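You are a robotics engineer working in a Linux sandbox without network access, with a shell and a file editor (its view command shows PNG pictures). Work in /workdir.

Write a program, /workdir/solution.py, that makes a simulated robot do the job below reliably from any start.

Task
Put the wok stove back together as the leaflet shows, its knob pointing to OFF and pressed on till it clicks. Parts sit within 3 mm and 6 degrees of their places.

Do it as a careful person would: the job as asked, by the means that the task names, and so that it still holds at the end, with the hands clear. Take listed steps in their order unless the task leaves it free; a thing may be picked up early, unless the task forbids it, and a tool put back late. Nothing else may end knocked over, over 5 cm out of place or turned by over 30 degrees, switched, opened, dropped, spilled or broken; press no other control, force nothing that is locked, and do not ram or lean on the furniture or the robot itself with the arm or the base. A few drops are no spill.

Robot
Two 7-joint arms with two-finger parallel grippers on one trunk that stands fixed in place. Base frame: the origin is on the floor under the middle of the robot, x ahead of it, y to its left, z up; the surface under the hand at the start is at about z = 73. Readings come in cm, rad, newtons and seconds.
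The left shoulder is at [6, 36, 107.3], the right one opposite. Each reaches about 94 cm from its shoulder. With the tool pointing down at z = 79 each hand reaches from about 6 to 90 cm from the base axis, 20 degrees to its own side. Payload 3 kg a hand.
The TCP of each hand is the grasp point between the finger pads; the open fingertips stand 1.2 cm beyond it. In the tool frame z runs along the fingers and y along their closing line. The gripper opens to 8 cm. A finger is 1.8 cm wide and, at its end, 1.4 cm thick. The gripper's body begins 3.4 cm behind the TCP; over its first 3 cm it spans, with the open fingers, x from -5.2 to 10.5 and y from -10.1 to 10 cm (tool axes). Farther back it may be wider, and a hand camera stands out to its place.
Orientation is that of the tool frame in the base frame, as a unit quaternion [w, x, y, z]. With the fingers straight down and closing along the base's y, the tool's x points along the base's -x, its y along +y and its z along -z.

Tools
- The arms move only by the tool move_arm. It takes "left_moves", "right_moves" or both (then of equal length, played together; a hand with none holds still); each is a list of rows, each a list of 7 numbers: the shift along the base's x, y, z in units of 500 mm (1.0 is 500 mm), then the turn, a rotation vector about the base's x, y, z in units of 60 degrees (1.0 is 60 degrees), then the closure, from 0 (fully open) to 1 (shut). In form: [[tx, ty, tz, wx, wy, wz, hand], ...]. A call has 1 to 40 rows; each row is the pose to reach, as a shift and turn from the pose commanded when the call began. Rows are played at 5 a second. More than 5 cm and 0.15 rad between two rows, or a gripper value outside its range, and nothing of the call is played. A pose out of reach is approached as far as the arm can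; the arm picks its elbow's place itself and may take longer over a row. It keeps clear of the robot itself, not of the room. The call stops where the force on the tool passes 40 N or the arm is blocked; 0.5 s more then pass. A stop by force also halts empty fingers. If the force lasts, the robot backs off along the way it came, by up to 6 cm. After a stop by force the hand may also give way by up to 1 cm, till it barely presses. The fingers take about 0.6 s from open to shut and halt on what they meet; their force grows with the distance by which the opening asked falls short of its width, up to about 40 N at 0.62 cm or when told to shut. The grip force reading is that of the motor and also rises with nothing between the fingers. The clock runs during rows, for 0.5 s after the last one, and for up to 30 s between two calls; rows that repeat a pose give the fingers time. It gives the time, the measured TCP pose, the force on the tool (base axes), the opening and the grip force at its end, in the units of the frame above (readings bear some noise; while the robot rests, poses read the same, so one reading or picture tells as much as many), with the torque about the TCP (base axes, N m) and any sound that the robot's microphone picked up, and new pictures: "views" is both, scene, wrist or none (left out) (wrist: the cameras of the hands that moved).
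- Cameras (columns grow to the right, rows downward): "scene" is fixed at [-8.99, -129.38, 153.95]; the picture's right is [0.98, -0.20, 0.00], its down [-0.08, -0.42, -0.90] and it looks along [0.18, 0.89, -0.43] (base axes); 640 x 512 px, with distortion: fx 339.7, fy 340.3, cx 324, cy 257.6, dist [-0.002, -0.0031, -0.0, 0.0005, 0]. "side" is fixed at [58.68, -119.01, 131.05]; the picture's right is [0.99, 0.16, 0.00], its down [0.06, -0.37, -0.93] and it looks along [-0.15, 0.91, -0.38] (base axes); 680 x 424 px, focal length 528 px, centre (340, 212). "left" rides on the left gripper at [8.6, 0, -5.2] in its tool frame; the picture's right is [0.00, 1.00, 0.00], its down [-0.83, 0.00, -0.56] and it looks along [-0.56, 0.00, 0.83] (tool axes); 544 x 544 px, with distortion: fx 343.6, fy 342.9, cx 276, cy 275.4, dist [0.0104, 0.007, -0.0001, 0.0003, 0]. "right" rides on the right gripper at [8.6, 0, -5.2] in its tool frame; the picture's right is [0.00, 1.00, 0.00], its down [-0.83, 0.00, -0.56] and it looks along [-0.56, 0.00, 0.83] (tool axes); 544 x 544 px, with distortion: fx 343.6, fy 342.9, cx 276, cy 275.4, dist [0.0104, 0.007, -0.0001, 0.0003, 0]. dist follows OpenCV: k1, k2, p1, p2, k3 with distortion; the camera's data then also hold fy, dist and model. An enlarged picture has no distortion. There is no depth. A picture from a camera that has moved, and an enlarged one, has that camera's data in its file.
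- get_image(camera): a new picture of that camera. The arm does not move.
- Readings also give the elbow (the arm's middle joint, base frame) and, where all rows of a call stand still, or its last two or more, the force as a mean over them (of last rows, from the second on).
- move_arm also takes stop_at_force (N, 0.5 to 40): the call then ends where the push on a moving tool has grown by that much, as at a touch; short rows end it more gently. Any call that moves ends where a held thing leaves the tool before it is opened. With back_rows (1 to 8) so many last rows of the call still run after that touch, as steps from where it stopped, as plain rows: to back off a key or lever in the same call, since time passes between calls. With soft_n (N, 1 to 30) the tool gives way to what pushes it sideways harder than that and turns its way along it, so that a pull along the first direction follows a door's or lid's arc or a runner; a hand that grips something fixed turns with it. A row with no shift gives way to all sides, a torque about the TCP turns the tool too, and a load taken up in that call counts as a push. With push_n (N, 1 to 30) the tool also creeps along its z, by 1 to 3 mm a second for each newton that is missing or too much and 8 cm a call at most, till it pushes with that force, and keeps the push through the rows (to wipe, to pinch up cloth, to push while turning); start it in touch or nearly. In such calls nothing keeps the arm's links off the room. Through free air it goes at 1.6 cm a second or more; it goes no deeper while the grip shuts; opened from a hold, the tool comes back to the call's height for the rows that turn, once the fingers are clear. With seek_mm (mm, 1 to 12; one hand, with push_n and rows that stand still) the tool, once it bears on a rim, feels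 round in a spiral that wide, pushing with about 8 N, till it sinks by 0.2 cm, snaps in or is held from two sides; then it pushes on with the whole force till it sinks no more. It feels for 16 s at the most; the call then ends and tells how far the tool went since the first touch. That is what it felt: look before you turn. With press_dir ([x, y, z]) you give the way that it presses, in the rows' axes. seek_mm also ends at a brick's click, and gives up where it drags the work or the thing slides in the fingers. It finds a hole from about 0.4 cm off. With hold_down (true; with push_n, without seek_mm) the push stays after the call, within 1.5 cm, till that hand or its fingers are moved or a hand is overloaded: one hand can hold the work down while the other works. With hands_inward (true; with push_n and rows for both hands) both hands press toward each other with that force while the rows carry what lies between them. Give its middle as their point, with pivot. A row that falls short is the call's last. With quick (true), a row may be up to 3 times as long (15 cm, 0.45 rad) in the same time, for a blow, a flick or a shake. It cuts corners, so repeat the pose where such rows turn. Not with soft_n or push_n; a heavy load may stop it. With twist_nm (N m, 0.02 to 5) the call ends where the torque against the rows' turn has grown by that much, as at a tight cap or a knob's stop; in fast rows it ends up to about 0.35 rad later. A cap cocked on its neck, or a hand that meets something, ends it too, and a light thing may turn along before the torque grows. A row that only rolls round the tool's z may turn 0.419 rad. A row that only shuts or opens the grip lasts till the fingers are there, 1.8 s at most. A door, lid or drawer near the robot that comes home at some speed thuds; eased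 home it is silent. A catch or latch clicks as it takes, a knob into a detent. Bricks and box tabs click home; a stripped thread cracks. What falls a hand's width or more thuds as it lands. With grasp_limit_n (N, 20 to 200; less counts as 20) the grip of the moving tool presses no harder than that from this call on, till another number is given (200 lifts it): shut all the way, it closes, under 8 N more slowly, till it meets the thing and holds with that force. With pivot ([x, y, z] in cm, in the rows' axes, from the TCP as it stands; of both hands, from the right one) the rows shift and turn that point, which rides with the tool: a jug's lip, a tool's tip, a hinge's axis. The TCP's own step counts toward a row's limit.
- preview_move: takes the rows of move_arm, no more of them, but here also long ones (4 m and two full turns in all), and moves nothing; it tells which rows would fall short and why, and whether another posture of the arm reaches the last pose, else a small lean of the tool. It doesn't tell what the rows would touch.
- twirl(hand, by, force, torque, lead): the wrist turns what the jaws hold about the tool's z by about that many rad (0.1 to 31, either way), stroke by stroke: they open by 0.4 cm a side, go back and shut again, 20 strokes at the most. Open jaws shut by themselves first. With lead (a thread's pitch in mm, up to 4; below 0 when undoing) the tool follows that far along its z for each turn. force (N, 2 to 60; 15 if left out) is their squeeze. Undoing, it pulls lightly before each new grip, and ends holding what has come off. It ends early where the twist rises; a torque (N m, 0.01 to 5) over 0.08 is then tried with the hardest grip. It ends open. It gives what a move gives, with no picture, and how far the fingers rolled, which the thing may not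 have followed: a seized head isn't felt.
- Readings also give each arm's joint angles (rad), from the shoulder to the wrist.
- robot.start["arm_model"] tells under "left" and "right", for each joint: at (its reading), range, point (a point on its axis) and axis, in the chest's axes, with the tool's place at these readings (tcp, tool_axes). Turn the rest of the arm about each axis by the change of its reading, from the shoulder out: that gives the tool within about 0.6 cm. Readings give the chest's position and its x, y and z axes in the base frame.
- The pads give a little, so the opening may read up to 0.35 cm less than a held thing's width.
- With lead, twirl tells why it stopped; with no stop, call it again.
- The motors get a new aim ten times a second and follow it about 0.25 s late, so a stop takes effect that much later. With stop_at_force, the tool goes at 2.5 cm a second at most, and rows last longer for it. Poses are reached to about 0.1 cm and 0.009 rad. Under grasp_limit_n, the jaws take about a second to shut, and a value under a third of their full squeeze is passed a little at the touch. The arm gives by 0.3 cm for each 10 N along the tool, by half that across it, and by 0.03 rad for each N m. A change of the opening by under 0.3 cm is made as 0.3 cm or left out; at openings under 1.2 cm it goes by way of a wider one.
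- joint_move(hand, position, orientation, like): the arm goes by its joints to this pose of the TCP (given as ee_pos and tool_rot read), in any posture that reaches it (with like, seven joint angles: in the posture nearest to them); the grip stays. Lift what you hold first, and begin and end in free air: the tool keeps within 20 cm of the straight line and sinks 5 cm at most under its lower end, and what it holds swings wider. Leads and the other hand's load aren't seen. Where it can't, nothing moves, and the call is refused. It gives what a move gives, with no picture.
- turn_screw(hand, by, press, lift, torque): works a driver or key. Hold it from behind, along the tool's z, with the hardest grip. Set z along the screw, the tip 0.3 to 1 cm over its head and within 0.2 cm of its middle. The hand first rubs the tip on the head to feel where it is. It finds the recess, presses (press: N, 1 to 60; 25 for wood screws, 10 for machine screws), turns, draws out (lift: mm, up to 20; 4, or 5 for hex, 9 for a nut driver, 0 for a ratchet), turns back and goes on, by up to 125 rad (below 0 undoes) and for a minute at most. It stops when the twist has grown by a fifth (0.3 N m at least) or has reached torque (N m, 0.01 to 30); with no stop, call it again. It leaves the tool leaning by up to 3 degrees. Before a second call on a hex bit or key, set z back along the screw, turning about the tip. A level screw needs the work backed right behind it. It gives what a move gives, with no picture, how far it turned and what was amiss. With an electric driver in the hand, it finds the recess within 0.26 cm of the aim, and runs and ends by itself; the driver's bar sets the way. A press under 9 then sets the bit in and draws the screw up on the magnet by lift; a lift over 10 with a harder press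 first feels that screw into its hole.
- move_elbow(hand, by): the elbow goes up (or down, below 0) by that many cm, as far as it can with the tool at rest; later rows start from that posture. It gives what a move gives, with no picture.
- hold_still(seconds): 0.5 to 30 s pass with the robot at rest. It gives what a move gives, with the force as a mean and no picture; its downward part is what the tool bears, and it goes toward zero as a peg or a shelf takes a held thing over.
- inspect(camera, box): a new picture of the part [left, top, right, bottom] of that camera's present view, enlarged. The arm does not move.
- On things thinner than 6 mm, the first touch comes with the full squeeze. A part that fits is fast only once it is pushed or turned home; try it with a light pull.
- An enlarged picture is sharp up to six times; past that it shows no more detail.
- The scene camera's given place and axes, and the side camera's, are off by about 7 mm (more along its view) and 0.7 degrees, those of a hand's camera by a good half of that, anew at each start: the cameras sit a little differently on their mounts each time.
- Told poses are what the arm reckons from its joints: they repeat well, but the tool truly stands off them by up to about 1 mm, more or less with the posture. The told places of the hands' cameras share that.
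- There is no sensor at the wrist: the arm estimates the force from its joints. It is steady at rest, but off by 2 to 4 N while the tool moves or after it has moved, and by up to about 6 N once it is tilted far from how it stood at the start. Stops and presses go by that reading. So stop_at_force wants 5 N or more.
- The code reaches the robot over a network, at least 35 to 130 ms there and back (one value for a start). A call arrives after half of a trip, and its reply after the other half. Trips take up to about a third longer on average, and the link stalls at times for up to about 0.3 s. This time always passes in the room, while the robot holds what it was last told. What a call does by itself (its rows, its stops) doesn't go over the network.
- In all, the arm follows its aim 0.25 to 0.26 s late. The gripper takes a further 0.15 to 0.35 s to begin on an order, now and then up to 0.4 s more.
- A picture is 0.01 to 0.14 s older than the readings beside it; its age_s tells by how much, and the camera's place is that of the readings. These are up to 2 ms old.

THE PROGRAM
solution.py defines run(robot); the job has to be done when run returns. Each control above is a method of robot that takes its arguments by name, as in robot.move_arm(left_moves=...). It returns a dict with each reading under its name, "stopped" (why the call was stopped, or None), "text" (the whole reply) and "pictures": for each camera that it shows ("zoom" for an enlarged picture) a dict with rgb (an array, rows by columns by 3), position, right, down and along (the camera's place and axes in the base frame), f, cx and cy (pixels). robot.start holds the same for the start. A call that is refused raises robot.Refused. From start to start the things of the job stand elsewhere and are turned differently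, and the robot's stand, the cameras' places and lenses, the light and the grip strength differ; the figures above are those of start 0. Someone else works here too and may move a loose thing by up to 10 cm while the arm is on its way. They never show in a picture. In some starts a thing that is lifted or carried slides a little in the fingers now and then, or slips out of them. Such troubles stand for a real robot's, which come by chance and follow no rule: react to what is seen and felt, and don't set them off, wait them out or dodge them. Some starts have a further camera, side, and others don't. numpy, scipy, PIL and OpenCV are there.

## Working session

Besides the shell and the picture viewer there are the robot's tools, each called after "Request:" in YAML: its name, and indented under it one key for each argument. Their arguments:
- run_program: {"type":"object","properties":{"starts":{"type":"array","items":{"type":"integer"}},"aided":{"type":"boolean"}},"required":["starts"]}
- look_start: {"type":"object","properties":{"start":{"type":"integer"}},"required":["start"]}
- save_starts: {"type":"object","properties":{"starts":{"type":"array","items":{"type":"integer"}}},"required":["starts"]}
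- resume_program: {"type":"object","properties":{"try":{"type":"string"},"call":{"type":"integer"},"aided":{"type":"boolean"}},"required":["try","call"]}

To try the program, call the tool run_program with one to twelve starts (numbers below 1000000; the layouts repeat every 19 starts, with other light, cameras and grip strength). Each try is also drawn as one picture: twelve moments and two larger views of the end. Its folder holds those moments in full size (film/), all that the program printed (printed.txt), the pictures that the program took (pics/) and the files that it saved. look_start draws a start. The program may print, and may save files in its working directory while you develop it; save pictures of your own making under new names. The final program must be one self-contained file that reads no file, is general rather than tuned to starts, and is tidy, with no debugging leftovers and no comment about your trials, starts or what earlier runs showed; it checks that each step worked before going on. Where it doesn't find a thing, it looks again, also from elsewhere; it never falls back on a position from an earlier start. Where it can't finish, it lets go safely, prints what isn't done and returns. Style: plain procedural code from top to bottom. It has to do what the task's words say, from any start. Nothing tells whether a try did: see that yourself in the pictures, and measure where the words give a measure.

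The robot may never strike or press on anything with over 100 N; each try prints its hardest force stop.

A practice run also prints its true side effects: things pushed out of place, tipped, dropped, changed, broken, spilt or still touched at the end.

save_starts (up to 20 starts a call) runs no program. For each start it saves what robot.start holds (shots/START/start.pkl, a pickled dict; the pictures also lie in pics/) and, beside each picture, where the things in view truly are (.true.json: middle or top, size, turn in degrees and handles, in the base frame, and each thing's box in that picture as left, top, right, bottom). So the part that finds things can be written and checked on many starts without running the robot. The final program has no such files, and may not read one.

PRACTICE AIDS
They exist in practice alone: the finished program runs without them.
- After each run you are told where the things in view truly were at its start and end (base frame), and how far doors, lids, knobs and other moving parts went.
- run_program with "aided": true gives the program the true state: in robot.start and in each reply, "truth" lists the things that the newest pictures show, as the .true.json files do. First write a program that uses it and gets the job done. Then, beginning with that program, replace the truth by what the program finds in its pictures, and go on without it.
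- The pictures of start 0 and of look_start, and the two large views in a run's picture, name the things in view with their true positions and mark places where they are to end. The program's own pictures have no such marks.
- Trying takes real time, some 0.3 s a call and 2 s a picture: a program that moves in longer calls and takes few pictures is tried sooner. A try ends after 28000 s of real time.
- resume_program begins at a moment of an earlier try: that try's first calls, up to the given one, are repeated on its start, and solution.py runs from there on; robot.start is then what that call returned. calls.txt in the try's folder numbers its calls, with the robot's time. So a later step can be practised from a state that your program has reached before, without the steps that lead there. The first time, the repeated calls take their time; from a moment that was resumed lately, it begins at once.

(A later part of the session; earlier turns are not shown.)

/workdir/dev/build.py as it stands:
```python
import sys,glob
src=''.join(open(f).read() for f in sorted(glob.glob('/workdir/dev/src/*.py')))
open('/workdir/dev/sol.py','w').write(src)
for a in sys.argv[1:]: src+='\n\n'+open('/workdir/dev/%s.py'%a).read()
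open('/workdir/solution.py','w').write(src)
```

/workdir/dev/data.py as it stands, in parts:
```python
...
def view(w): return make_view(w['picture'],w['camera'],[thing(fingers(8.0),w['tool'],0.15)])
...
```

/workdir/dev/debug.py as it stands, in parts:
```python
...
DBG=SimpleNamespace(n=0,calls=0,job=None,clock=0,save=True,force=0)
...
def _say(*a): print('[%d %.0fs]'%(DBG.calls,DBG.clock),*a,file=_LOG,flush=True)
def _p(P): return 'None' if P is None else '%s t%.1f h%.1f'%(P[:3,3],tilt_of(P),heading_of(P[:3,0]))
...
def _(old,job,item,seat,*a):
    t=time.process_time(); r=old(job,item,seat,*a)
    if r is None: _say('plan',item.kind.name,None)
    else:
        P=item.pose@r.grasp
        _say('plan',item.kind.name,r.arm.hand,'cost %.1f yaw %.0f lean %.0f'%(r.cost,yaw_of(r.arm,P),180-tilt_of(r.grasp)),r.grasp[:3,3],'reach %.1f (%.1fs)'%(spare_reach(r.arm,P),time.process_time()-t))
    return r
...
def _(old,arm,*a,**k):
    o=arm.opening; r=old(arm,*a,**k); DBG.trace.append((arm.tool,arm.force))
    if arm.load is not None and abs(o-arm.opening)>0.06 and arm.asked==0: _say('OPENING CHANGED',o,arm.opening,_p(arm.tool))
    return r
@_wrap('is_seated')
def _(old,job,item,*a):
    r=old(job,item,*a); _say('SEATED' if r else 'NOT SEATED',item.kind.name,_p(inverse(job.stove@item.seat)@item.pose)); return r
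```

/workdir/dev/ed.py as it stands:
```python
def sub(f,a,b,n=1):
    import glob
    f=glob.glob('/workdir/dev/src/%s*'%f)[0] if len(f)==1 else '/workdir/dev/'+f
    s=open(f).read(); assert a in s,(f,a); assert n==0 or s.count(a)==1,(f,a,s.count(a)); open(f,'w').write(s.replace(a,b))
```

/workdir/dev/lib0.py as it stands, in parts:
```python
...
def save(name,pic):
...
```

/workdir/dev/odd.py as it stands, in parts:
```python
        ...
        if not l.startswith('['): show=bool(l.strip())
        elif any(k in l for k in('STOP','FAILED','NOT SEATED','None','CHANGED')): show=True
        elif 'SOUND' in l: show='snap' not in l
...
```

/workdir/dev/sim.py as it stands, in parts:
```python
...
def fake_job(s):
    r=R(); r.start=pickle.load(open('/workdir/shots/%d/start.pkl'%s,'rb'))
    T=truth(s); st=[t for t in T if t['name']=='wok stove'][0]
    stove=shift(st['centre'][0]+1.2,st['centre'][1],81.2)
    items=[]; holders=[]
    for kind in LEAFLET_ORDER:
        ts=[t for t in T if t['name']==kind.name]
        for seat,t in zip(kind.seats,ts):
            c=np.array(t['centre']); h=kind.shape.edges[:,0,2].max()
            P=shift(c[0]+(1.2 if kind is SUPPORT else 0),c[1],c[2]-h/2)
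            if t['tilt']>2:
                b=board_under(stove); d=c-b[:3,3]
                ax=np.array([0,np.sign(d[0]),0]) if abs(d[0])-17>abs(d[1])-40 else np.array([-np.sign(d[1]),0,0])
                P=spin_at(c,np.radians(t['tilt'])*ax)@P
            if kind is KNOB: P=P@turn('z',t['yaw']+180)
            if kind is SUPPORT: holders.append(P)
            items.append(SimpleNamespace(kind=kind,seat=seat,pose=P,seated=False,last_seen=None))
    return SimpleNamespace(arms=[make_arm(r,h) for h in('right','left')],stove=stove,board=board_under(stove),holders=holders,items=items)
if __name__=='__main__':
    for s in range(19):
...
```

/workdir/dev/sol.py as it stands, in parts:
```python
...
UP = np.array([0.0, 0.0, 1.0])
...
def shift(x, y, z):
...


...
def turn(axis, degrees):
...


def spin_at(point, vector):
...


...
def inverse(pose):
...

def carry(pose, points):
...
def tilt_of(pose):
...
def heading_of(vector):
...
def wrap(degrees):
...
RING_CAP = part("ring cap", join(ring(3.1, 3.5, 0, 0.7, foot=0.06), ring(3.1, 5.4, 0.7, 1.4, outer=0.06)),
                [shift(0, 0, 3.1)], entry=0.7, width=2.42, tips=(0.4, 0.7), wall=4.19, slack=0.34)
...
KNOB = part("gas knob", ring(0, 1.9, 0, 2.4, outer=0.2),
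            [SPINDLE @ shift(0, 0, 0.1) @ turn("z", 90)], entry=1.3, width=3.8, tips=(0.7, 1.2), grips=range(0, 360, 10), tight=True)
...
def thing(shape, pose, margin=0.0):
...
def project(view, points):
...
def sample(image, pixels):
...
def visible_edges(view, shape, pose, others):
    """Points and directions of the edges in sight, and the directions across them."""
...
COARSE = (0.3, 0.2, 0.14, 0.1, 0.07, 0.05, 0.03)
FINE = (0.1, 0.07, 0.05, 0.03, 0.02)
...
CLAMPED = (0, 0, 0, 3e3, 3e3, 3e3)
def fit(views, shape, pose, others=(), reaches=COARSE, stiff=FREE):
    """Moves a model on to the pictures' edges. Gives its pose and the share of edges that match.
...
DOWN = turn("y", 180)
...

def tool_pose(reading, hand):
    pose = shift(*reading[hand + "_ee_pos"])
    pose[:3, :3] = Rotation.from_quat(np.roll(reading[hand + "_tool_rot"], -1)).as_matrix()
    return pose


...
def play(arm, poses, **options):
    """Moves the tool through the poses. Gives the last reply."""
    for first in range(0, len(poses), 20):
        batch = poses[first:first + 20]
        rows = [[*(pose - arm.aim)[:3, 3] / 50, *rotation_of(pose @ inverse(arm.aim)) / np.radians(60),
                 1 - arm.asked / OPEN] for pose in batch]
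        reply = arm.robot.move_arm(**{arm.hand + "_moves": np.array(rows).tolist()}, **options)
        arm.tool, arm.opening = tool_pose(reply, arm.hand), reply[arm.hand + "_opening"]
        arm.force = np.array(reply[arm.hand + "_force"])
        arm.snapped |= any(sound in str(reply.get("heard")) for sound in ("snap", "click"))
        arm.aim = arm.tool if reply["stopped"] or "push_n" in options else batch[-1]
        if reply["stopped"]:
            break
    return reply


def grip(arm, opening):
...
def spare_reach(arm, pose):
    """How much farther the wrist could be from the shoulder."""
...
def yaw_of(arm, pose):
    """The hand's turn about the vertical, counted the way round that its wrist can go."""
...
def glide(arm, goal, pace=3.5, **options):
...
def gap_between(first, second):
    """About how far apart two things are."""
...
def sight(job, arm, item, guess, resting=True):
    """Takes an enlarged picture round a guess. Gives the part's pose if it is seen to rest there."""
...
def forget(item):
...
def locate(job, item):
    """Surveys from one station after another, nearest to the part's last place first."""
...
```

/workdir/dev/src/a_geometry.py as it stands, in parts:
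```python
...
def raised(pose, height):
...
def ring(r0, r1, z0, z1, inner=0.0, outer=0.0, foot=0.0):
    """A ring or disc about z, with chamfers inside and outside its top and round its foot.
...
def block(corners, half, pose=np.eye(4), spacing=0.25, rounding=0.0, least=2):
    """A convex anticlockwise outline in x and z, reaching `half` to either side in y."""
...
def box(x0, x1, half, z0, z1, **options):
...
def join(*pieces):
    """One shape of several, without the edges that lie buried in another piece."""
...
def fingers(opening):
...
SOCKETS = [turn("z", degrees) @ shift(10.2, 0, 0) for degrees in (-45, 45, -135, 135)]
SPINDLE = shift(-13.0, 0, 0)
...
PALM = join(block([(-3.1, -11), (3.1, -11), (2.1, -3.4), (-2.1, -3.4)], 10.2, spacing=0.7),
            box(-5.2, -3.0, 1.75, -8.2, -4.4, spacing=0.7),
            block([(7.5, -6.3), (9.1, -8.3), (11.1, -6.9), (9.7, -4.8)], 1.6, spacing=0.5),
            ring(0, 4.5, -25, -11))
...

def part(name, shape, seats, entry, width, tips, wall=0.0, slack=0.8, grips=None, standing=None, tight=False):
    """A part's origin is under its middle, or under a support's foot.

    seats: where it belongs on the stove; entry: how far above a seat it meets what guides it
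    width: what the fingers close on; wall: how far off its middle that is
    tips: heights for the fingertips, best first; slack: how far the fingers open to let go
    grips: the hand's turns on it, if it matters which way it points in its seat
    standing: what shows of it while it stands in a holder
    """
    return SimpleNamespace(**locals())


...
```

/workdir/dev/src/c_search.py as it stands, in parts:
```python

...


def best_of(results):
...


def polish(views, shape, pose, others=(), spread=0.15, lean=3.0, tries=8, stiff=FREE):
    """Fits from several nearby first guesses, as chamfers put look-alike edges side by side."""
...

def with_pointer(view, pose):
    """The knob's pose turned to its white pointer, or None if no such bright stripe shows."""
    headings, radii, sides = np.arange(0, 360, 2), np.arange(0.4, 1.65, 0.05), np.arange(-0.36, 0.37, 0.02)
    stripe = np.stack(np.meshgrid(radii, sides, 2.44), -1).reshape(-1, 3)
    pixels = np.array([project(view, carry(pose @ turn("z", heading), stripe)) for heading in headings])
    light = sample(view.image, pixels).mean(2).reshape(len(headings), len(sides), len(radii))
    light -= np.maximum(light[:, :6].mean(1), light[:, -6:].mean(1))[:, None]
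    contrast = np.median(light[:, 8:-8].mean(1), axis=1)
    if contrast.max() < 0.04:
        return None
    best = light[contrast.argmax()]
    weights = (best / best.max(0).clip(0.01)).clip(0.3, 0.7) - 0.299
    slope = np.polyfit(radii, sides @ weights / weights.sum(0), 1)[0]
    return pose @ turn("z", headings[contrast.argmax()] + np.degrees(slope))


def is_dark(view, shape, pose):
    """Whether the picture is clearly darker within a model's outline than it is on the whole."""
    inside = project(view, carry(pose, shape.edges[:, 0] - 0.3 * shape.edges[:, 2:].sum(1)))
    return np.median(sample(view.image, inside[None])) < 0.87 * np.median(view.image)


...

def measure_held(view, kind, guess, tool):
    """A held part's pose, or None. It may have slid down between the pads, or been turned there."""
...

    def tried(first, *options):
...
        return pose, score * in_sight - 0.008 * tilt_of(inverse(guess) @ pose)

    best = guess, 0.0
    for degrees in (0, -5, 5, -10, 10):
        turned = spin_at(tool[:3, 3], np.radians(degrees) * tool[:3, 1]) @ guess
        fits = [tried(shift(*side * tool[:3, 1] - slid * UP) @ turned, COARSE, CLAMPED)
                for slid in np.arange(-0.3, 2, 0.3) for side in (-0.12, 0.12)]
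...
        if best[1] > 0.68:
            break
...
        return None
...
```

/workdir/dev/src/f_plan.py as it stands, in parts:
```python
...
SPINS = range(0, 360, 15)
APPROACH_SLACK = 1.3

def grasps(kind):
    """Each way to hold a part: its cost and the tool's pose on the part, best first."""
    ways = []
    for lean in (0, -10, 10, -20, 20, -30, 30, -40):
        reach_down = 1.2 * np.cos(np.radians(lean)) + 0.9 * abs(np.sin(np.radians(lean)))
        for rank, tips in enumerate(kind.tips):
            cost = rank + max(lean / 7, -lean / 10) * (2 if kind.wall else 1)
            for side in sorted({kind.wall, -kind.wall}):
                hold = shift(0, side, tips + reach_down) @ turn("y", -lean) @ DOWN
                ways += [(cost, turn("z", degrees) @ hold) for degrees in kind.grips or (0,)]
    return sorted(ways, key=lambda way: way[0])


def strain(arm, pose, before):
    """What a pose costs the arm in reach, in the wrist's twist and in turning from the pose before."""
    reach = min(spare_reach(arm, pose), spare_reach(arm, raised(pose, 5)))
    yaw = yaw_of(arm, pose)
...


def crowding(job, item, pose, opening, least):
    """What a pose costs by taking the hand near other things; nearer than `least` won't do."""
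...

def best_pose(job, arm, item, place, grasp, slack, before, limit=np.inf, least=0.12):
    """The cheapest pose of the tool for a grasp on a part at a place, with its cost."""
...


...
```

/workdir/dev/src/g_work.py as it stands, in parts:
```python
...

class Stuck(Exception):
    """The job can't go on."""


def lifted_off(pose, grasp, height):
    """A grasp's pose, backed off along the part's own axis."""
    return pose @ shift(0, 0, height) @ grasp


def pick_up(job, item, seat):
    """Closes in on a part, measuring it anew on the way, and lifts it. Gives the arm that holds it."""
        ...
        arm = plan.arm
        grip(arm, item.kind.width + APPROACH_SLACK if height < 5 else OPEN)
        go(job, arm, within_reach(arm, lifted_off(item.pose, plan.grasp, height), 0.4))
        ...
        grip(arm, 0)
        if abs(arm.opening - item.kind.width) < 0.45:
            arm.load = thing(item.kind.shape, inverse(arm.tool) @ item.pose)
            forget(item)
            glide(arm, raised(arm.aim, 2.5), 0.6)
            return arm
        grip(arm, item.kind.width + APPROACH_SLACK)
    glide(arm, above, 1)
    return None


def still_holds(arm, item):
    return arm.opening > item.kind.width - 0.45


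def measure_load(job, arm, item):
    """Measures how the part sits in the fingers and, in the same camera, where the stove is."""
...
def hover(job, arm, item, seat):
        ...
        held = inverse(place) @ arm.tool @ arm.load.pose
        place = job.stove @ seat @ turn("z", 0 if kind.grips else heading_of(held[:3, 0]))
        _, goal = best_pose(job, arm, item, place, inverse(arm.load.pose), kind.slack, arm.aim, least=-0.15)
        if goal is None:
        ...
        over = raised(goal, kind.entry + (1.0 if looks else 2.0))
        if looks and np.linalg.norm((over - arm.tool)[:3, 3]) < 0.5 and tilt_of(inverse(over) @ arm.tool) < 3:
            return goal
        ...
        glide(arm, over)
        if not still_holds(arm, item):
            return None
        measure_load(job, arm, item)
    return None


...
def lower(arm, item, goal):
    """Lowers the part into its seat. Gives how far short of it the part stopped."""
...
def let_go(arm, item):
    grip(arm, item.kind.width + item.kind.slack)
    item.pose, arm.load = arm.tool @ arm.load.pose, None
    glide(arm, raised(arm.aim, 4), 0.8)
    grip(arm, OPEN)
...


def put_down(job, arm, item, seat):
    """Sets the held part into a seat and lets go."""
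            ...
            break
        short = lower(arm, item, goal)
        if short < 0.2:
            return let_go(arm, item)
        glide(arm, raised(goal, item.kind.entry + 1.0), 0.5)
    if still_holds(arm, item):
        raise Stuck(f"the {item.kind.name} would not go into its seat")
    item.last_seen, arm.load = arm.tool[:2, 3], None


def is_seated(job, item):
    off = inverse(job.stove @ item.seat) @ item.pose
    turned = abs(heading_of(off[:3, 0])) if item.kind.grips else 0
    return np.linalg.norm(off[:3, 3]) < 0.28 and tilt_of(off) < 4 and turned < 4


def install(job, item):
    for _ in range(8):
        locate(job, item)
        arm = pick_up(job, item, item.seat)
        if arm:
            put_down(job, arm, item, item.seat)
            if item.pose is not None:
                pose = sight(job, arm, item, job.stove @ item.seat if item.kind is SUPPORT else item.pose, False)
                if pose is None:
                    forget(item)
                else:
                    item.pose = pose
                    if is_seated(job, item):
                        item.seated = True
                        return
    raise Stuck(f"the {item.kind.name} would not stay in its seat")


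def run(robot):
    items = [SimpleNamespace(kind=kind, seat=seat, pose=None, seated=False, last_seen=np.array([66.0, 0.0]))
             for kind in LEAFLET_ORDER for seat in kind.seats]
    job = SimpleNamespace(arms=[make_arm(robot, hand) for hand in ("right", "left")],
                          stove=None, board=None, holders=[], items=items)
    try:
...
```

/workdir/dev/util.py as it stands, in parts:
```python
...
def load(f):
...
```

```bash
cd /workdir/dev && PYTHONPATH=. python3 - <<'E'
s=open('src/c_search.py').read()
a=s.index('def measure_held')
s=s[:a]+'''def measure_held(view, kind, guess, tool):
    """A held part's pose, or None. It may have slid down between the pads, or been turned there."""
    expected = max(len(visible_edges(view, kind.shape, guess, ())[0]), 1)

    def tried(first, *options):
        pose, score = fit([view], kind.shape, first, (), *options)
        in_sight = min(len(visible_edges(view, kind.shape, pose, ())[0]) / expected, 1)
        return pose, score * in_sight - 0.008 * tilt_of(inverse(guess) @ pose)

    best = guess, 0.0
    for degrees in (0, -5, 5, -10, 10):
        turned = spin_at(tool[:3, 3], np.radians(degrees) * tool[:3, 1]) @ guess
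        fits = [tried(shift(*side * tool[:3, 1] - slid * UP) @ turned, COARSE, CLAMPED)
                for slid in np.arange(-0.3, 2, 0.3) for side in (-0.12, 0.12)]
        best = best_of([best] + [tried(pose, FINE) for pose, _ in ranked(fits)[:4]])
        if best[1] > 0.68:
            break
    if best[1] < 0.45:
        return None
    pointed = with_pointer(view, best[0]) if kind is KNOB else None
    return best[0] if pointed is None else pointed
'''
s=s.replace('''def best_of(results):
    return max(results, key=lambda result: result[1])
''','''def ranked(results):
    return sorted(results, key=lambda result: -result[1])


def best_of(results):
    return ranked(results)[0]
''')
open('src/c_search.py','w').write(s)
E
python3 build.py debug; cat > t24.py <<'E'
from util import *
def wp(view, pose):
    headings, radii, sides = np.arange(0, 360, 1.5), np.arange(0.4, 1.62, 0.05), np.arange(-0.34, 0.35, 0.02)
    stripe = np.stack(np.meshgrid(radii, sides, 2.44), -1).reshape(-1, 3)
    pixels = np.array([project(view, carry(pose @ turn("z", heading), stripe)) for heading in headings])
    light = sample(view.image, pixels).reshape(len(headings), len(sides), len(radii), 3)
    step = np.linalg.norm(light[:, 4:] - light[:, :-4], axis=3)
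    middle=sides[2:-2]
    e1=step[:,middle<-0.07]; e2=step[:,middle>0.07]
    # straight edges
    s1=np.percentile(e1,30,axis=2); s2=np.percentile(e2,30,axis=2)
    sc=np.sqrt(s1.max(1)*s2.max(1))
    near=np.sqrt(s1[:,3:10].max(1)*s2[:,2:9].max(1))
    k=near.argmax()
    # slope
    a=(e1[k]/e1[k].max(0))**4; b=(e2[k]/e2[k].max(0))**4
    line=(middle[middle<-0.07]@a/a.sum(0)+middle[middle>0.07]@b/b.sum(0))/2
    slope,off=np.polyfit(radii,line,1)
    far=abs(wrap(headings-headings[k]))>40
    return headings[k]+np.degrees(slope), headings[k]+np.degrees((line/radii).mean()), near[k], near[far].max(),view.grain
for f in sorted(glob.glob('/workdir/runs/0[12]*/v*knob.pkl')):
    w=load(f)
    if w.score<0.6: continue
    o=with_pointer(w.view,w.pose); r=wp(w.view,w.pose)
    ho=None if o is None else heading_of((inverse(w.pose)@o)[:3,0])
    print(f[14:31],'held' if w.held else '    ','%.2f'%w.score,ho and round(ho,1),'%.1f %.1f'%(wrap(r[0]),wrap(r[1])),'%.3f %.3f %.4f'%r[2:], 'dist %.0f'%np.linalg.norm((w.pose-w.camera)[:3,3]))
E
OMP_NUM_THREADS=1 python3 t24.py > /tmp/o.txt; wc -l /tmp/o.txt; awk 'NR%6==0' /tmp/o.txt; grep None /tmp/o.txt; sort -t' ' -k1 /tmp/o.txt | awk '{r=$(NF-4)/$(NF-3); if (r<5) print}'
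```

```text
166 /tmp/o.txt
015_start0/v326_g      0.94 -0.4 -0.4 0.2 0.543 0.005 0.0017 dist 20
016_start39/v357_      0.84 0.0 0.0 -0.5 0.759 0.013 0.0038 dist 21
016_start40/v369_      0.91 -0.1 -0.1 -0.0 0.918 0.005 0.0015 dist 16
016_start41/v334_ held 0.79 None -0.2 -1.7 0.117 0.011 0.0028 dist 12
016_start44/v395_ held 0.85 -0.1 -0.4 -1.4 0.243 0.019 0.0023 dist 12
016_start45/v439_      0.90 0.1 0.0 -0.0 0.620 0.009 0.0033 dist 16
023_start46/v366_      0.83 -0.0 -0.0 -0.7 0.486 0.011 0.0053 dist 17
023_start48/v039_      0.86 -0.0 0.0 -0.1 0.840 0.008 0.0025 dist 50
023_start49/v347_      0.72 -0.1 -0.1 -0.1 0.854 0.008 0.0025 dist 24
023_start50/v403_      0.89 -0.0 -0.1 -0.7 0.481 0.012 0.0021 dist 15
023_start51/v344_      0.90 0.0 -0.1 1.1 0.405 0.008 0.0018 dist 14
023_start52/v345_ held 0.92 0.0 -0.0 -0.5 0.637 0.008 0.0016 dist 12
023_start53/v356_      0.87 0.0 -0.0 -0.9 0.517 0.010 0.0027 dist 16
023_start55/v036_      0.88 0.0 0.0 -0.1 0.934 0.005 0.0019 dist 45
026_start46/v040_      0.91 0.0 0.0 -0.2 0.816 0.011 0.0039 dist 48
026_start52/v041_      0.91 0.0 0.0 0.1 0.891 0.004 0.0013 dist 47
027_start57/v042_      0.87 -0.0 0.0 0.1 0.943 0.004 0.0012 dist 46
027_start58/v046_      0.81 0.0 0.0 0.1 0.758 0.006 0.0023 dist 51
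027_start59/v041_      0.73 0.0 -0.0 0.0 0.964 0.008 0.0025 dist 47
027_start60/v041_      0.74 -0.0 0.0 -0.4 0.789 0.008 0.0025 dist 44
027_start62/v046_      0.95 -0.1 -0.1 0.2 0.718 0.004 0.0016 dist 46
027_start64/v394_ held 0.79 None -0.3 -0.8 0.115 0.016 0.0040 dist 11
027_start65/v391_ held 0.78 0.1 -0.4 -1.7 0.145 0.009 0.0040 dist 12
027_start66/v401_ held 0.82 0.0 -3.1 -2.4 0.125 0.020 0.0027 dist 10
027_start67/v395_ held 0.75 None 2.8 -1.8 0.071 0.020 0.0042 dist 12
027_start68/v478_ held 0.92 -0.0 -0.1 -0.2 0.685 0.010 0.0019 dist 13
027_start69/v401_      0.89 -0.1 0.0 0.1 0.469 0.010 0.0019 dist 15
015_start0/v359_g      0.79 None 89.9 88.9 0.023 0.020 0.0016 dist 63
016_start39/v367_ held 0.77 None 2.3 -3.5 0.056 0.013 0.0050 dist 12
016_start41/v334_ held 0.79 None -0.2 -1.7 0.117 0.011 0.0028 dist 12
016_start45/v420_ held 0.81 None -1.9 -1.5 0.083 0.015 0.0034 dist 11
023_start50/v411_ held 0.81 None -1.2 -2.3 0.127 0.012 0.0033 dist 12
023_start50/v415_ held 0.81 None -1.2 -2.6 0.089 0.012 0.0032 dist 12
023_start53/v338_ held 0.79 None -1.4 -1.0 0.106 0.016 0.0030 dist 11
023_start56/v337_ held 0.81 None -0.4 -0.3 0.148 0.027 0.0024 dist 12
027_start58/v402_ held 0.73 None -1.3 -0.1 0.074 0.014 0.0033 dist 12
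027_start58/v406_ held 0.72 None -1.7 -1.5 0.051 0.014 0.0034 dist 12
027_start60/v395_ held 0.83 None -1.7 0.1 0.116 0.015 0.0044 dist 11
027_start60/v399_ held 0.85 None -1.9 0.4 0.132 0.015 0.0043 dist 11
027_start64/v390_ held 0.80 None -0.9 -0.5 0.138 0.014 0.0038 dist 11
027_start64/v394_ held 0.79 None -0.3 -0.8 0.115 0.016 0.0040 dist 11
027_start65/v387_ held 0.79 None 0.2 -1.1 0.121 0.010 0.0039 dist 12
027_start67/v391_ held 0.73 None 0.4 -0.2 0.072 0.021 0.0041 dist 12
027_start67/v395_ held 0.75 None 2.8 -1.8 0.071 0.020 0.0042 dist 12
027_start69/v409_ held 0.85 None 9.0 7.6 0.173 0.010 0.0032 dist 13
027_start69/v441_      0.82 None 86.5 85.5 0.024 0.023 0.0017 dist 65
015_start0/v359_g      0.79 None 89.9 88.9 0.023 0.020 0.0016 dist 63
016_start39/v367_ held 0.77 None 2.3 -3.5 0.056 0.013 0.0050 dist 12
027_start58/v406_ held 0.72 None -1.7 -1.5 0.051 0.014 0.0034 dist 12
027_start67/v391_ held 0.73 None 0.4 -0.2 0.072 0.021 0.0041 dist 12
027_start67/v395_ held 0.75 None 2.8 -1.8 0.071 0.020 0.0042 dist 12
027_start69/v441_      0.82 None 86.5 85.5 0.024 0.023 0.0017 dist 65
```

```bash
cd /workdir/dev && python3 - <<'E'
s=open('src/c_search.py').read()
a=s.index('def with_pointer'); b=s.index('def is_dark')
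s=s[:a]+'''def with_pointer(view, pose):
    """The knob's pose turned to its pointer, or None if no such pair of straight edges shows on its top."""
    headings, radii, sides = np.arange(0, 360, 1.5), np.arange(0.4, 1.62, 0.05), np.arange(-17, 18) * 0.02
    stripe = np.stack(np.meshgrid(radii, sides, 2.44), -1).reshape(-1, 3)
    pixels = np.array([project(view, carry(pose @ turn("z", heading), stripe)) for heading in headings])
    light = sample(view.image, pixels).reshape(len(headings), len(sides), len(radii), 3)
    steps, sides = np.linalg.norm(light[:, 4:] - light[:, :-4], axis=3) + 1e-6, sides[2:-2]
    straight = np.percentile(steps, 30, axis=2)
    strength = np.sqrt(straight[:, 3:10].max(1) * straight[:, -10:-3].max(1))
    best = strength.argmax()
    if strength[best] < 2.2 * strength[abs(wrap(headings - headings[best])) > 40].max():
        return None
    middle = sum(np.average(sides[half, None] + 0 * radii, 0, steps[best, half] ** 4) / 2
                 for half in (sides < -0.07, sides > 0.07))
    slope = (np.polyfit(radii, middle, 1)[0] + np.mean(middle / radii)) / 2
    return pose @ turn("z", headings[best] + np.degrees(slope))


'''+s[b:]
open('src/c_search.py','w').write(s)
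E
python3 build.py debug; cat > t25.py <<'E'
from util import *
for d in sys.argv[1:]:
  for f in sorted(glob.glob('/workdir/runs/%s/v*stove.pkl'%d))[8:]:
    w=load(f); S=w.pose
    oth=[o for o in w.others if o.shape is not RING_CAP.shape]
    P,s=polish([w.view],RING_CAP.shape,S@RING_CAP.seats[0],oth)
    print(f[14:31],'%.2f'%s,(inverse(S@RING_CAP.seats[0])@P)[:3,3],'t%.1f'%tilt_of(P))
E
OMP_NUM_THREADS=1 python3 t25.py 027_start63; ls ../runs/027_start63/
```

```text
027_start63/v203_ 0.74 [ 0.04  0.08 -0.  ] t0.3
027_start63/v207_ 0.76 [ 0.04  0.09 -0.02] t0.2
027_start63/v236_ 0.77 [0.08 0.05 0.01] t0.3
027_start63/v240_ 0.78 [ 0.08  0.05 -0.01] t0.1
027_start63/v279_ 0.86 [0.05 0.03 0.02] t1.5
027_start63/v283_ 0.84 [0.03 0.03 0.01] t1.0
027_start63/v304_ 0.77 [ 0.09  0.02 -0.07] t1.2
027_start63/v308_ 0.79 [ 0.1   0.03 -0.11] t1.4
027_start63/v342_ 0.81 [0.02 0.03 0.04] t1.0
027_start63/v346_ 0.80 [0.02 0.02 0.04] t0.5
027_start63/v350_ 0.77 [0.04 0.01 0.  ] t0.7
027_start63/v354_ 0.78 [0.03 0.01 0.01] t0.2
027_start63/v372_ 0.80 [ 0.03  0.02 -0.01] t0.5
027_start63/v376_ 0.79 [0.02 0.01 0.01] t0.2
027_start63/v394_ 0.79 [0.03 0.02 0.04] t0.8
027_start63/v398_ 0.79 [0.03 0.02 0.03] t0.3
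027_start63/v418_ 0.80 [0.03 0.01 0.01] t0.4
027_start63/v422_ 0.79 [0.02 0.02 0.02] t0.3
calls.txt
d029_drip_pan.jpg
d030_drip_pan.jpg
d031_burner_base.jpg
d032_burner_base.jpg
d033_flame_ring.jpg
d034_ring_cap.jpg
d035_burner_crown.jpg
d036_centre_cap.jpg
d037_wok_support.jpg
d039_wok_support.jpg
d040_wok_support.jpg
d041_wok_support.jpg
d042_wok_support.jpg
d043_gas_knob.jpg
d070_drip_pan.jpg
d071_wok_support.jpg
d072_wok_support.jpg
d073_wok_support.jpg
d074_wok_support.jpg
d077_drip_pan.jpg
d080_drip_pan.jpg
d087_drip_pan.jpg
d088_stove.jpg
d091_drip_pan.jpg
d092_stove.jpg
d103_drip_pan.jpg
d107_burner_base.jpg
d110_burner_base.jpg
d117_burner_base.jpg
d118_stove.jpg
d121_burner_base.jpg
d122_stove.jpg
d133_burner_base.jpg
d136_flame_ring.jpg
d139_flame_ring.jpg
d146_flame_ring.jpg
d147_stove.jpg
d150_flame_ring.jpg
d151_stove.jpg
d160_flame_ring.jpg
d163_ring_cap.jpg
d166_ring_cap.jpg
d173_ring_cap.jpg
d174_stove.jpg
d177_ring_cap.jpg
d178_stove.jpg
d189_ring_cap.jpg
d192_burner_crown.jpg
d195_burner_crown.jpg
d202_burner_crown.jpg
d203_stove.jpg
d206_burner_crown.jpg
d207_stove.jpg
d218_burner_crown.jpg
d223_centre_cap.jpg
d228_centre_cap.jpg
d235_centre_cap.jpg
d236_stove.jpg
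d239_centre_cap.jpg
d240_stove.jpg
d264_centre_cap.jpg
d268_wok_support.jpg
d271_wok_support.jpg
d278_wok_support.jpg
d279_stove.jpg
d282_wok_support.jpg
d283_stove.jpg
d290_wok_support.jpg
d293_wok_support.jpg
d296_wok_support.jpg
d303_wok_support.jpg
d304_stove.jpg
d307_wok_support.jpg
d308_stove.jpg
d327_wok_support.jpg
d330_wok_support.jpg
d333_wok_support.jpg
d341_wok_support.jpg
d342_stove.jpg
d345_wok_support.jpg
d346_stove.jpg
d349_wok_support.jpg
d350_stove.jpg
d353_wok_support.jpg
d354_stove.jpg
d371_wok_support.jpg
d372_stove.jpg
d375_wok_support.jpg
d376_stove.jpg
d393_wok_support.jpg
d394_stove.jpg
d397_wok_support.jpg
d398_stove.jpg
d417_wok_support.jpg
d418_stove.jpg
d421_wok_support.jpg
d422_stove.jpg
film
film.png
log.txt
pics
printed.txt
solution.py
v029_drip_pan.pkl
v030_drip_pan.pkl
v031_burner_base.pkl
v032_burner_base.pkl
v033_flame_ring.pkl
v034_ring_cap.pkl
v035_burner_crown.pkl
v036_centre_cap.pkl
v037_wok_support.pkl
v039_wok_support.pkl
v040_wok_support.pkl
v041_wok_support.pkl
v042_wok_support.pkl
v043_gas_knob.pkl
v070_drip_pan.pkl
v071_wok_support.pkl
v072_wok_support.pkl
v073_wok_support.pkl
v074_wok_support.pkl
v077_drip_pan.pkl
v080_drip_pan.pkl
v087_drip_pan.pkl
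v088_stove.pkl
v091_drip_pan.pkl
v092_stove.pkl
v103_drip_pan.pkl
v107_burner_base.pkl
v110_burner_base.pkl
v117_burner_base.pkl
v118_stove.pkl
v121_burner_base.pkl
v122_stove.pkl
v133_burner_base.pkl
v136_flame_ring.pkl
v139_flame_ring.pkl
v146_flame_ring.pkl
v147_stove.pkl
v150_flame_ring.pkl
v151_stove.pkl
v160_flame_ring.pkl
v163_ring_cap.pkl
v166_ring_cap.pkl
v173_ring_cap.pkl
v174_stove.pkl
v177_ring_cap.pkl
v178_stove.pkl
v189_ring_cap.pkl
v192_burner_crown.pkl
v195_burner_crown.pkl
v202_burner_crown.pkl
v203_stove.pkl
v206_burner_crown.pkl
v207_stove.pkl
v218_burner_crown.pkl
v223_centre_cap.pkl
v228_centre_cap.pkl
v235_centre_cap.pkl
v236_stove.pkl
v239_centre_cap.pkl
v240_stove.pkl
v264_centre_cap.pkl
v268_wok_support.pkl
v271_wok_support.pkl
v278_wok_support.pkl
v279_stove.pkl
v282_wok_support.pkl
v283_stove.pkl
v290_wok_support.pkl
v293_wok_support.pkl
v296_wok_support.pkl
v303_wok_support.pkl
v304_stove.pkl
v307_wok_support.pkl
v308_stove.pkl
v327_wok_support.pkl
v330_wok_support.pkl
v333_wok_support.pkl
v341_wok_support.pkl
v342_stove.pkl
v345_wok_support.pkl
v346_stove.pkl
v349_wok_support.pkl
v350_stove.pkl
v353_wok_support.pkl
v354_stove.pkl
v371_wok_support.pkl
v372_stove.pkl
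v375_wok_support.pkl
v376_stove.pkl
v393_wok_support.pkl
v394_stove.pkl
v397_wok_support.pkl
v398_stove.pkl
v417_wok_support.pkl
v418_stove.pkl
v421_wok_support.pkl
v422_stove.pkl
```

```bash
cd /workdir && python3 -c "
from PIL import Image
im=Image.open('runs/027_start63/film.png'); print(im.size)
w,h=im.size
im.crop((0,int(h*0.58),w,h)).save('/tmp/a.png')"; tail -24 runs/027_start63/calls.txt | tr '\n' ';'
```

```text
(1280, 1000)
419 569.9 s move_arm;420 570.8 s move_arm;421 570.9 s inspect;422 571.7 s inspect;423 573.0 s move_arm;424 574.0 s move_arm;425 574.9 s move_arm;426 575.9 s move_arm;427 576.8 s move_arm;428 580.5 s move_arm;429 581.5 s move_arm;430 582.5 s move_arm;431 583.4 s move_arm;432 584.4 s move_arm;433 585.3 s move_arm;434 586.2 s move_arm;435 587.2 s move_arm;436 588.1 s move_arm;437 589.1 s move_arm;438 590.9 s move_arm;439 595.7 s move_arm;440 596.6 s move_arm;441 598.0 s move_arm;442 599.4 s move_arm;
```

View /tmp/a.png

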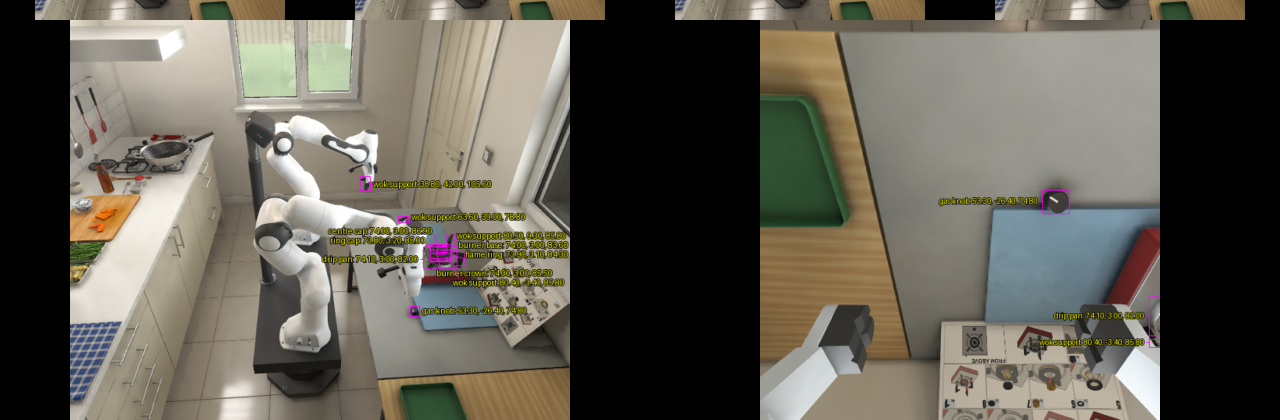

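```bash
cd /workdir/dev && PYTHONPATH=. python3 - <<'E'
from ed import sub
s=open('src/a_geometry.py').read()
a=s.index('def part(')
s=s[:a]+'''def hold(width, tips, aside=0.0, turns=(0,), cost=0.0):
    """Fingers closing on `width`, `aside` off the part's axis, their tips at one of some heights (best first)."""
    return SimpleNamespace(**locals())


def part(name, shape, seats, entry, holds, slack=0.8, keyed=False, tight=False, standing=None):
    """A part's origin is under its middle, or under a support's foot.

    seats: where it belongs on the stove; entry: how far above a seat it meets what guides it
    slack: how far the fingers open to let go; keyed: it matters which way it points
    tight: it has to be pressed home; standing: what shows of it while it stands in a slot
    """
    return SimpleNamespace(**locals())


def by_wall(width, tips, radius):
    return [hold(width, tips, side) for side in (-radius, radius)]


PAN = part("drip pan", join(ring(3.1, 7.7, 0, 0.35, inner=0.12), ring(7.7, 8.2, 0, 1.7, outer=0.05, foot=0.35)),
           [shift(0, 0, 0)], 1.6, by_wall(0.56, (0.6, 0.85), 7.92))
BASE = part("burner base", join(ring(0, 1.95, 0, 1.5, foot=0.2), ring(0, 5.2, 1.5, 2.3, outer=0.05),
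                                ring(0, 3.53, 2.3, 2.88, outer=0.15), ring(0, 1.1, 2.88, 4.7, outer=0.15)),
            [shift(0, 0, 0.1)], 1.5, [hold(2.2, (3.1, 3.4))])
FLAME_RING = part("flame ring", ring(3.6, 5.2, 0, 1.4, inner=0.09, outer=0.06),
                  [shift(0, 0, 2.4)], 0.6, by_wall(1.7, (0.72,), 4.34), slack=0.6)
RING_CAP = part("ring cap", join(ring(3.1, 3.5, 0, 0.7, foot=0.06), ring(3.1, 5.4, 0.7, 1.4, outer=0.06)),
                [shift(0, 0, 3.1)], 0.7, by_wall(2.42, (0.4, 0.7), 4.19), slack=0.34)
CROWN = part("burner crown", ring(1.15, 2.05, 0, 2.6, inner=0.125, outer=0.06, foot=0.06),
             [shift(0, 0, 2.98)], 1.82, [hold(4.1, (1.68,))])
CENTRE_CAP = part("centre cap", join(ring(0, 1.08, 0, 0.7, foot=0.15), ring(0, 2.35, 0.7, 1.6, outer=0.2)),
                  [shift(0, 0, 4.88)], 0.7, [hold(4.7, (0.4, 0.75))], tight=True)
CAST = dict(half=0.5, rounding=0.06, least=12)
POST_AND_ARM = (block([(-0.9, 1.87), (1.6, 1.87), (1.6, 9.0), (0.65, 9.2), (-0.9, 8.6)], **CAST),
                block([(-4.0, 6.7), (-0.9, 6.3), (-0.9, 8.6), (-4.0, 7.4)], **CAST))
SUPPORT = part("wok support", join(box(-0.9, 0.9, z0=0, z1=1.87, **CAST), *POST_AND_ARM), SOCKETS, 1.8,
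               [hold(1.0, (5.8, 6.5, 7.2), turns=(0, 180)), hold(5.6, (5.7,), 1.2, (90,), 4), hold(5.6, (5.7,), -1.2, (-90,), 4)],
               slack=1.0, keyed=True, standing=join(*POST_AND_ARM))
# The knob's white pointer lies along its x; OFF is printed on the spindle's +y side.
KNOB = part("gas knob", join(ring(0.33, 1.9, 0, 1.4), ring(0, 1.9, 1.4, 2.4, outer=0.2)),
            [SPINDLE @ shift(0, 0, 0.1) @ turn("z", 90)], 1.3, [hold(3.8, (0.7, 1.2), turns=range(0, 360, 10))],
            keyed=True, tight=True)
LEAFLET_ORDER = (PAN, BASE, FLAME_RING, RING_CAP, CROWN, CENTRE_CAP, SUPPORT, KNOB)
'''
open('src/a_geometry.py','w').write(s)

sub('d','''def tool_pose(reading, hand):''','''class Stuck(Exception):
    """The job can't go on."""


class Dropped(Exception):
    """The held part has left the fingers."""


def tool_pose(reading, hand):''')
sub('d','''        if reply["stopped"]:
            break
    return reply
''','''        if arm.load and arm.opening < arm.load.width - 0.45:
            arm.load = None
            raise Dropped(arm)
        if reply["stopped"]:
            break
    return reply
''')

s=open('src/f_plan.py').read()
a=s.index('def grasps'); b=s.index('def strain')
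s=s[:a]+'''def grasps(kind):
    """Each way to hold a part: its cost, the tool's pose on the part and the width held; best first."""
    ways = []
    for way in kind.holds:
        for lean in (0, -10, 10, -20, 20, -30, 30, -40):
            reach_down = 1.2 * np.cos(np.radians(lean)) + 0.9 * abs(np.sin(np.radians(lean)))
            for rank, tips in enumerate(way.tips):
                cost = way.cost + rank + max(lean / 7, -lean / 10) * (2 if abs(way.aside) > 3 else 1)
                pose = shift(0, way.aside, tips + reach_down) @ turn("y", -lean) @ DOWN
                ways += [SimpleNamespace(cost=cost, pose=turn("z", degrees) @ pose, width=way.width) for degrees in way.turns]
    return sorted(ways, key=lambda way: way.cost)


'''+s[b:]
a=s.index('def best_pose')
s=s[:a]+'''def best_pose(job, arm, item, place, grasp, opening, before, limit=np.inf, least=0.12):
    """The cheapest pose of the tool for a grasp on a part at a place, with its cost."""
    poses = [place @ turn("z", degrees) @ grasp for degrees in ((0,) if item.kind.keyed else SPINS)]
    best = np.inf, None
    for cost, pose in sorted(((strain(arm, pose, before), pose) for pose in poses), key=lambda way: way[0]):
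        if cost >= min(best[0], limit):
            break
        cost += crowding(job, item, pose, opening, least)
        if cost < best[0] - 0.05:
            best = cost, pose
    return best


def plan_move(job, item, seat):
    """The best hand and grasp to take a part from where it is to a seat, or None."""
    best, limit = None, 40.0
    for way in grasps(item.kind):
        if way.cost >= limit or gap_between(thing(PALM, way.pose), thing(item.kind.shape, np.eye(4))) < 0.4:
            continue
        for arm in job.arms:
            cost, pick = best_pose(job, arm, item, item.pose, way.pose, way.width + APPROACH_SLACK, arm.aim, limit - way.cost)
            if way.cost + cost < limit:
                cost += way.cost
                cost += best_pose(job, arm, item, job.stove @ seat, way.pose, way.width + item.kind.slack, pick, limit - cost)[0]
                if cost < limit:
                    best, limit = SimpleNamespace(arm=arm, grasp=inverse(item.pose) @ pick, width=way.width, cost=cost), cost
    return best
'''
open('src/f_plan.py','w').write(s)

sub('g','''class Stuck(Exception):
    """The job can't go on."""


''','')
sub('g','grip(arm, item.kind.width + APPROACH_SLACK if height','grip(arm, plan.width + APPROACH_SLACK if height')
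sub('g','''        if abs(arm.opening - item.kind.width) < 0.45:
            arm.load = thing(item.kind.shape, inverse(arm.tool) @ item.pose)
''','''        if abs(arm.opening - plan.width) < 0.45:
            arm.load = SimpleNamespace(shape=item.kind.shape, pose=inverse(arm.tool) @ item.pose, width=plan.width)
''')
sub('g','''        grip(arm, item.kind.width + APPROACH_SLACK)
''','''        grip(arm, plan.width + APPROACH_SLACK)
''')
sub('g','''def still_holds(arm, item):
    return arm.opening > item.kind.width - 0.45


''','')
sub('g','''0 if kind.grips else heading_of(held[:3, 0]))
        _, goal = best_pose(job, arm, item, place, inverse(arm.load.pose), kind.slack, arm.aim, least=-0.15)''','''0 if kind.keyed else heading_of(held[:3, 0]))
        _, goal = best_pose(job, arm, item, place, inverse(arm.load.pose), arm.load.width + kind.slack, arm.aim, least=-0.15)''')
sub('g','''        if looks and np.linalg''','''        if kind is SUPPORT:
            # Its dark foot shows well only beside the dark socket, against the plate.
            over = shift(*2.8 * goal[:3, 1] * np.sign(goal[:3, 1] @ (arm.shoulder - goal[:3, 3]))) @ over
        if looks and np.linalg''')
sub('g','''        if not still_holds(arm, item):
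            return None
''','')
sub('g','''    grip(arm, item.kind.width + item.kind.slack)
    item.pose, arm.load = arm.tool @ arm.load.pose, None
''','''    load, arm.load = arm.load, None
    grip(arm, load.width + item.kind.slack)
    item.pose = arm.tool @ load.pose
''')
sub('g','''        short = lower(arm, item, goal)
        if short < 0.2:
            return let_go(arm, item)
        glide(arm, raised(goal, item.kind.entry + 1.0), 0.5)
    if still_holds(arm, item):
        raise Stuck(f"the {item.kind.name} would not go into its seat")
    item.last_seen, arm.load = arm.tool[:2, 3], None
''','''        if lower(arm, item, goal) < max(0.2, item.kind.entry - 1.0):
            return let_go(arm, item)
        glide(arm, raised(goal, item.kind.entry + 1.0), 0.5)
    raise Stuck(f"the {item.kind.name} would not go into its seat")
''')
sub('g','if item.kind.grips else 0','if item.kind.keyed else 0')
s=open('src/g_work.py').read()
a=s.index('def install'); b=s.index('def run')
s=s[:a]+'''def install(job, item):
    for _ in range(8):
        locate(job, item)
        try:
            arm = pick_up(job, item, item.seat)
            if arm is None:
                continue
            put_down(job, arm, item, item.seat)
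        except Dropped as drop:
            item.last_seen = drop.args[0].tool[:2, 3]
            continue
        pose = sight(job, arm, item, job.stove @ item.seat if item.kind is SUPPORT else item.pose, False)
        if pose is None:
            forget(item)
        else:
            item.pose = pose
            if is_seated(job, item):
                item.seated = True
                return
    raise Stuck(f"the {item.kind.name} would not stay in its seat")


'''+s[b:]
open('src/g_work.py','w').write(s)
sub('debug.py','''    o=arm.opening; r=old(arm,*a,**k); DBG.trace.append((arm.tool,arm.force))
''','''    o=arm.opening
    try: r=old(arm,*a,**k)
    except Dropped: _say('DROPPED at',_p(arm.tool),'picked at',DBG.picked); raise
    DBG.trace.append((arm.tool,arm.force))
    if arm.load is None: DBG.picked=arm.tool[:3,3]
''')
sub('debug.py',"'cost %.1f yaw","'w%.1f'%r.width,'cost %.1f yaw")
sub('odd.py',"'CHANGED')","'CHANGED','DROPPED')")
E
python3 build.py debug; cat > t26.py <<'E'
from sim import *
for s in map(int,sys.argv[1:]):
  for dy in (0,-5,5) if s==5 else (0,):
    job=fake_job(s); job.stove=shift(0,dy,0)@job.stove
    for it in job.items[:6]: it.seated=True
    sup=sorted(job.items[6:10],key=lambda i:i.pose[1,3])
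    for it,P in zip(job.items[6:10],[i.pose for i in sup]): it.pose=P
    for it in job.items[6:]:
        r=plan_move(job,it,it.seat)
        if r is None: print(s,dy,it.kind.name,None)
        else:
            P=job.stove@it.seat@r.grasp
            print(s,dy,it.kind.name,r.arm.hand,'w',r.width,'cost %.1f yaw %.0f lean %.0f reach %.1f'%(r.cost,yaw_of(r.arm,P),180-tilt_of(r.grasp),spare_reach(r.arm,P)),r.grasp[:3,3])
        it.seated=True
E
OMP_NUM_THREADS=1 python3 t26.py 5 13 1
```

```text
5 0 wok support None
5 0 wok support left w 1.0 cost 9.4 yaw -135 lean 40 reach 1.2 [0.  0.  7.3]
5 0 wok support left w 1.0 cost 0.9 yaw -135 lean 0 reach 3.5 [0. 0. 7.]
5 0 wok support left w 1.0 cost 3.2 yaw -45 lean 0 reach 9.9 [0. 0. 7.]
5 0 gas knob right w 3.8 cost 1.2 yaw 180 lean 0 reach 9.0 [0.  0.  1.9]
5 -5 wok support right w 1.0 cost 15.6 yaw 135 lean 40 reach 0.8 [0.  0.  7.3]
5 -5 wok support None
5 -5 wok support left w 1.0 cost 4.9 yaw -135 lean 20 reach 1.8 [0.   0.   7.24]
5 -5 wok support left w 1.0 cost 3.2 yaw -45 lean 0 reach 7.9 [0. 0. 7.]
5 -5 gas knob right w 3.8 cost 6.0 yaw 160 lean 40 reach 18.0 [0.  0.  2.2]
5 5 wok support left w 1.0 cost 8.9 yaw -45 lean 30 reach 1.5 [0.   0.   8.69]
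5 5 wok support left w 1.0 cost 5.7 yaw -135 lean 30 reach 2.2 [0.   0.   7.29]
5 5 wok support left w 1.0 cost 0.9 yaw -135 lean 0 reach 6.0 [0. 0. 7.]
5 5 wok support left w 1.0 cost 3.2 yaw -45 lean 0 reach 11.6 [0. 0. 7.]
5 5 gas knob right w 3.8 cost 1.2 yaw 180 lean 0 reach 6.1 [0.  0.  1.9]
13 0 wok support left w 1.0 cost 3.2 yaw -45 lean 20 reach 3.7 [0.   0.   7.24]
13 0 wok support left w 1.0 cost 0.9 yaw 45 lean 0 reach 2.5 [0. 0. 7.]
13 0 wok support left w 1.0 cost 0.9 yaw -135 lean 0 reach 10.3 [0. 0. 7.]
13 0 wok support left w 1.0 cost 3.5 yaw -45 lean 0 reach 16.3 [0. 0. 7.]
13 0 gas knob right w 3.8 cost 1.5 yaw 180 lean 0 reach 10.1 [0.  0.  1.9]
1 0 wok support left w 1.0 cost 5.3 yaw -45 lean 20 reach 1.6 [0.   0.   7.24]
1 0 wok support left w 1.0 cost 2.2 yaw 45 lean 10 reach 2.6 [0.   0.   7.14]
1 0 wok support left w 1.0 cost 0.9 yaw -135 lean 0 reach 7.7 [0. 0. 7.]
1 0 wok support left w 1.0 cost 3.2 yaw -45 lean 0 reach 14.6 [0. 0. 7.]
1 0 gas knob right w 3.8 cost 1.4 yaw -0 lean 0 reach 13.1 [ 0.  -0.   1.9]
```

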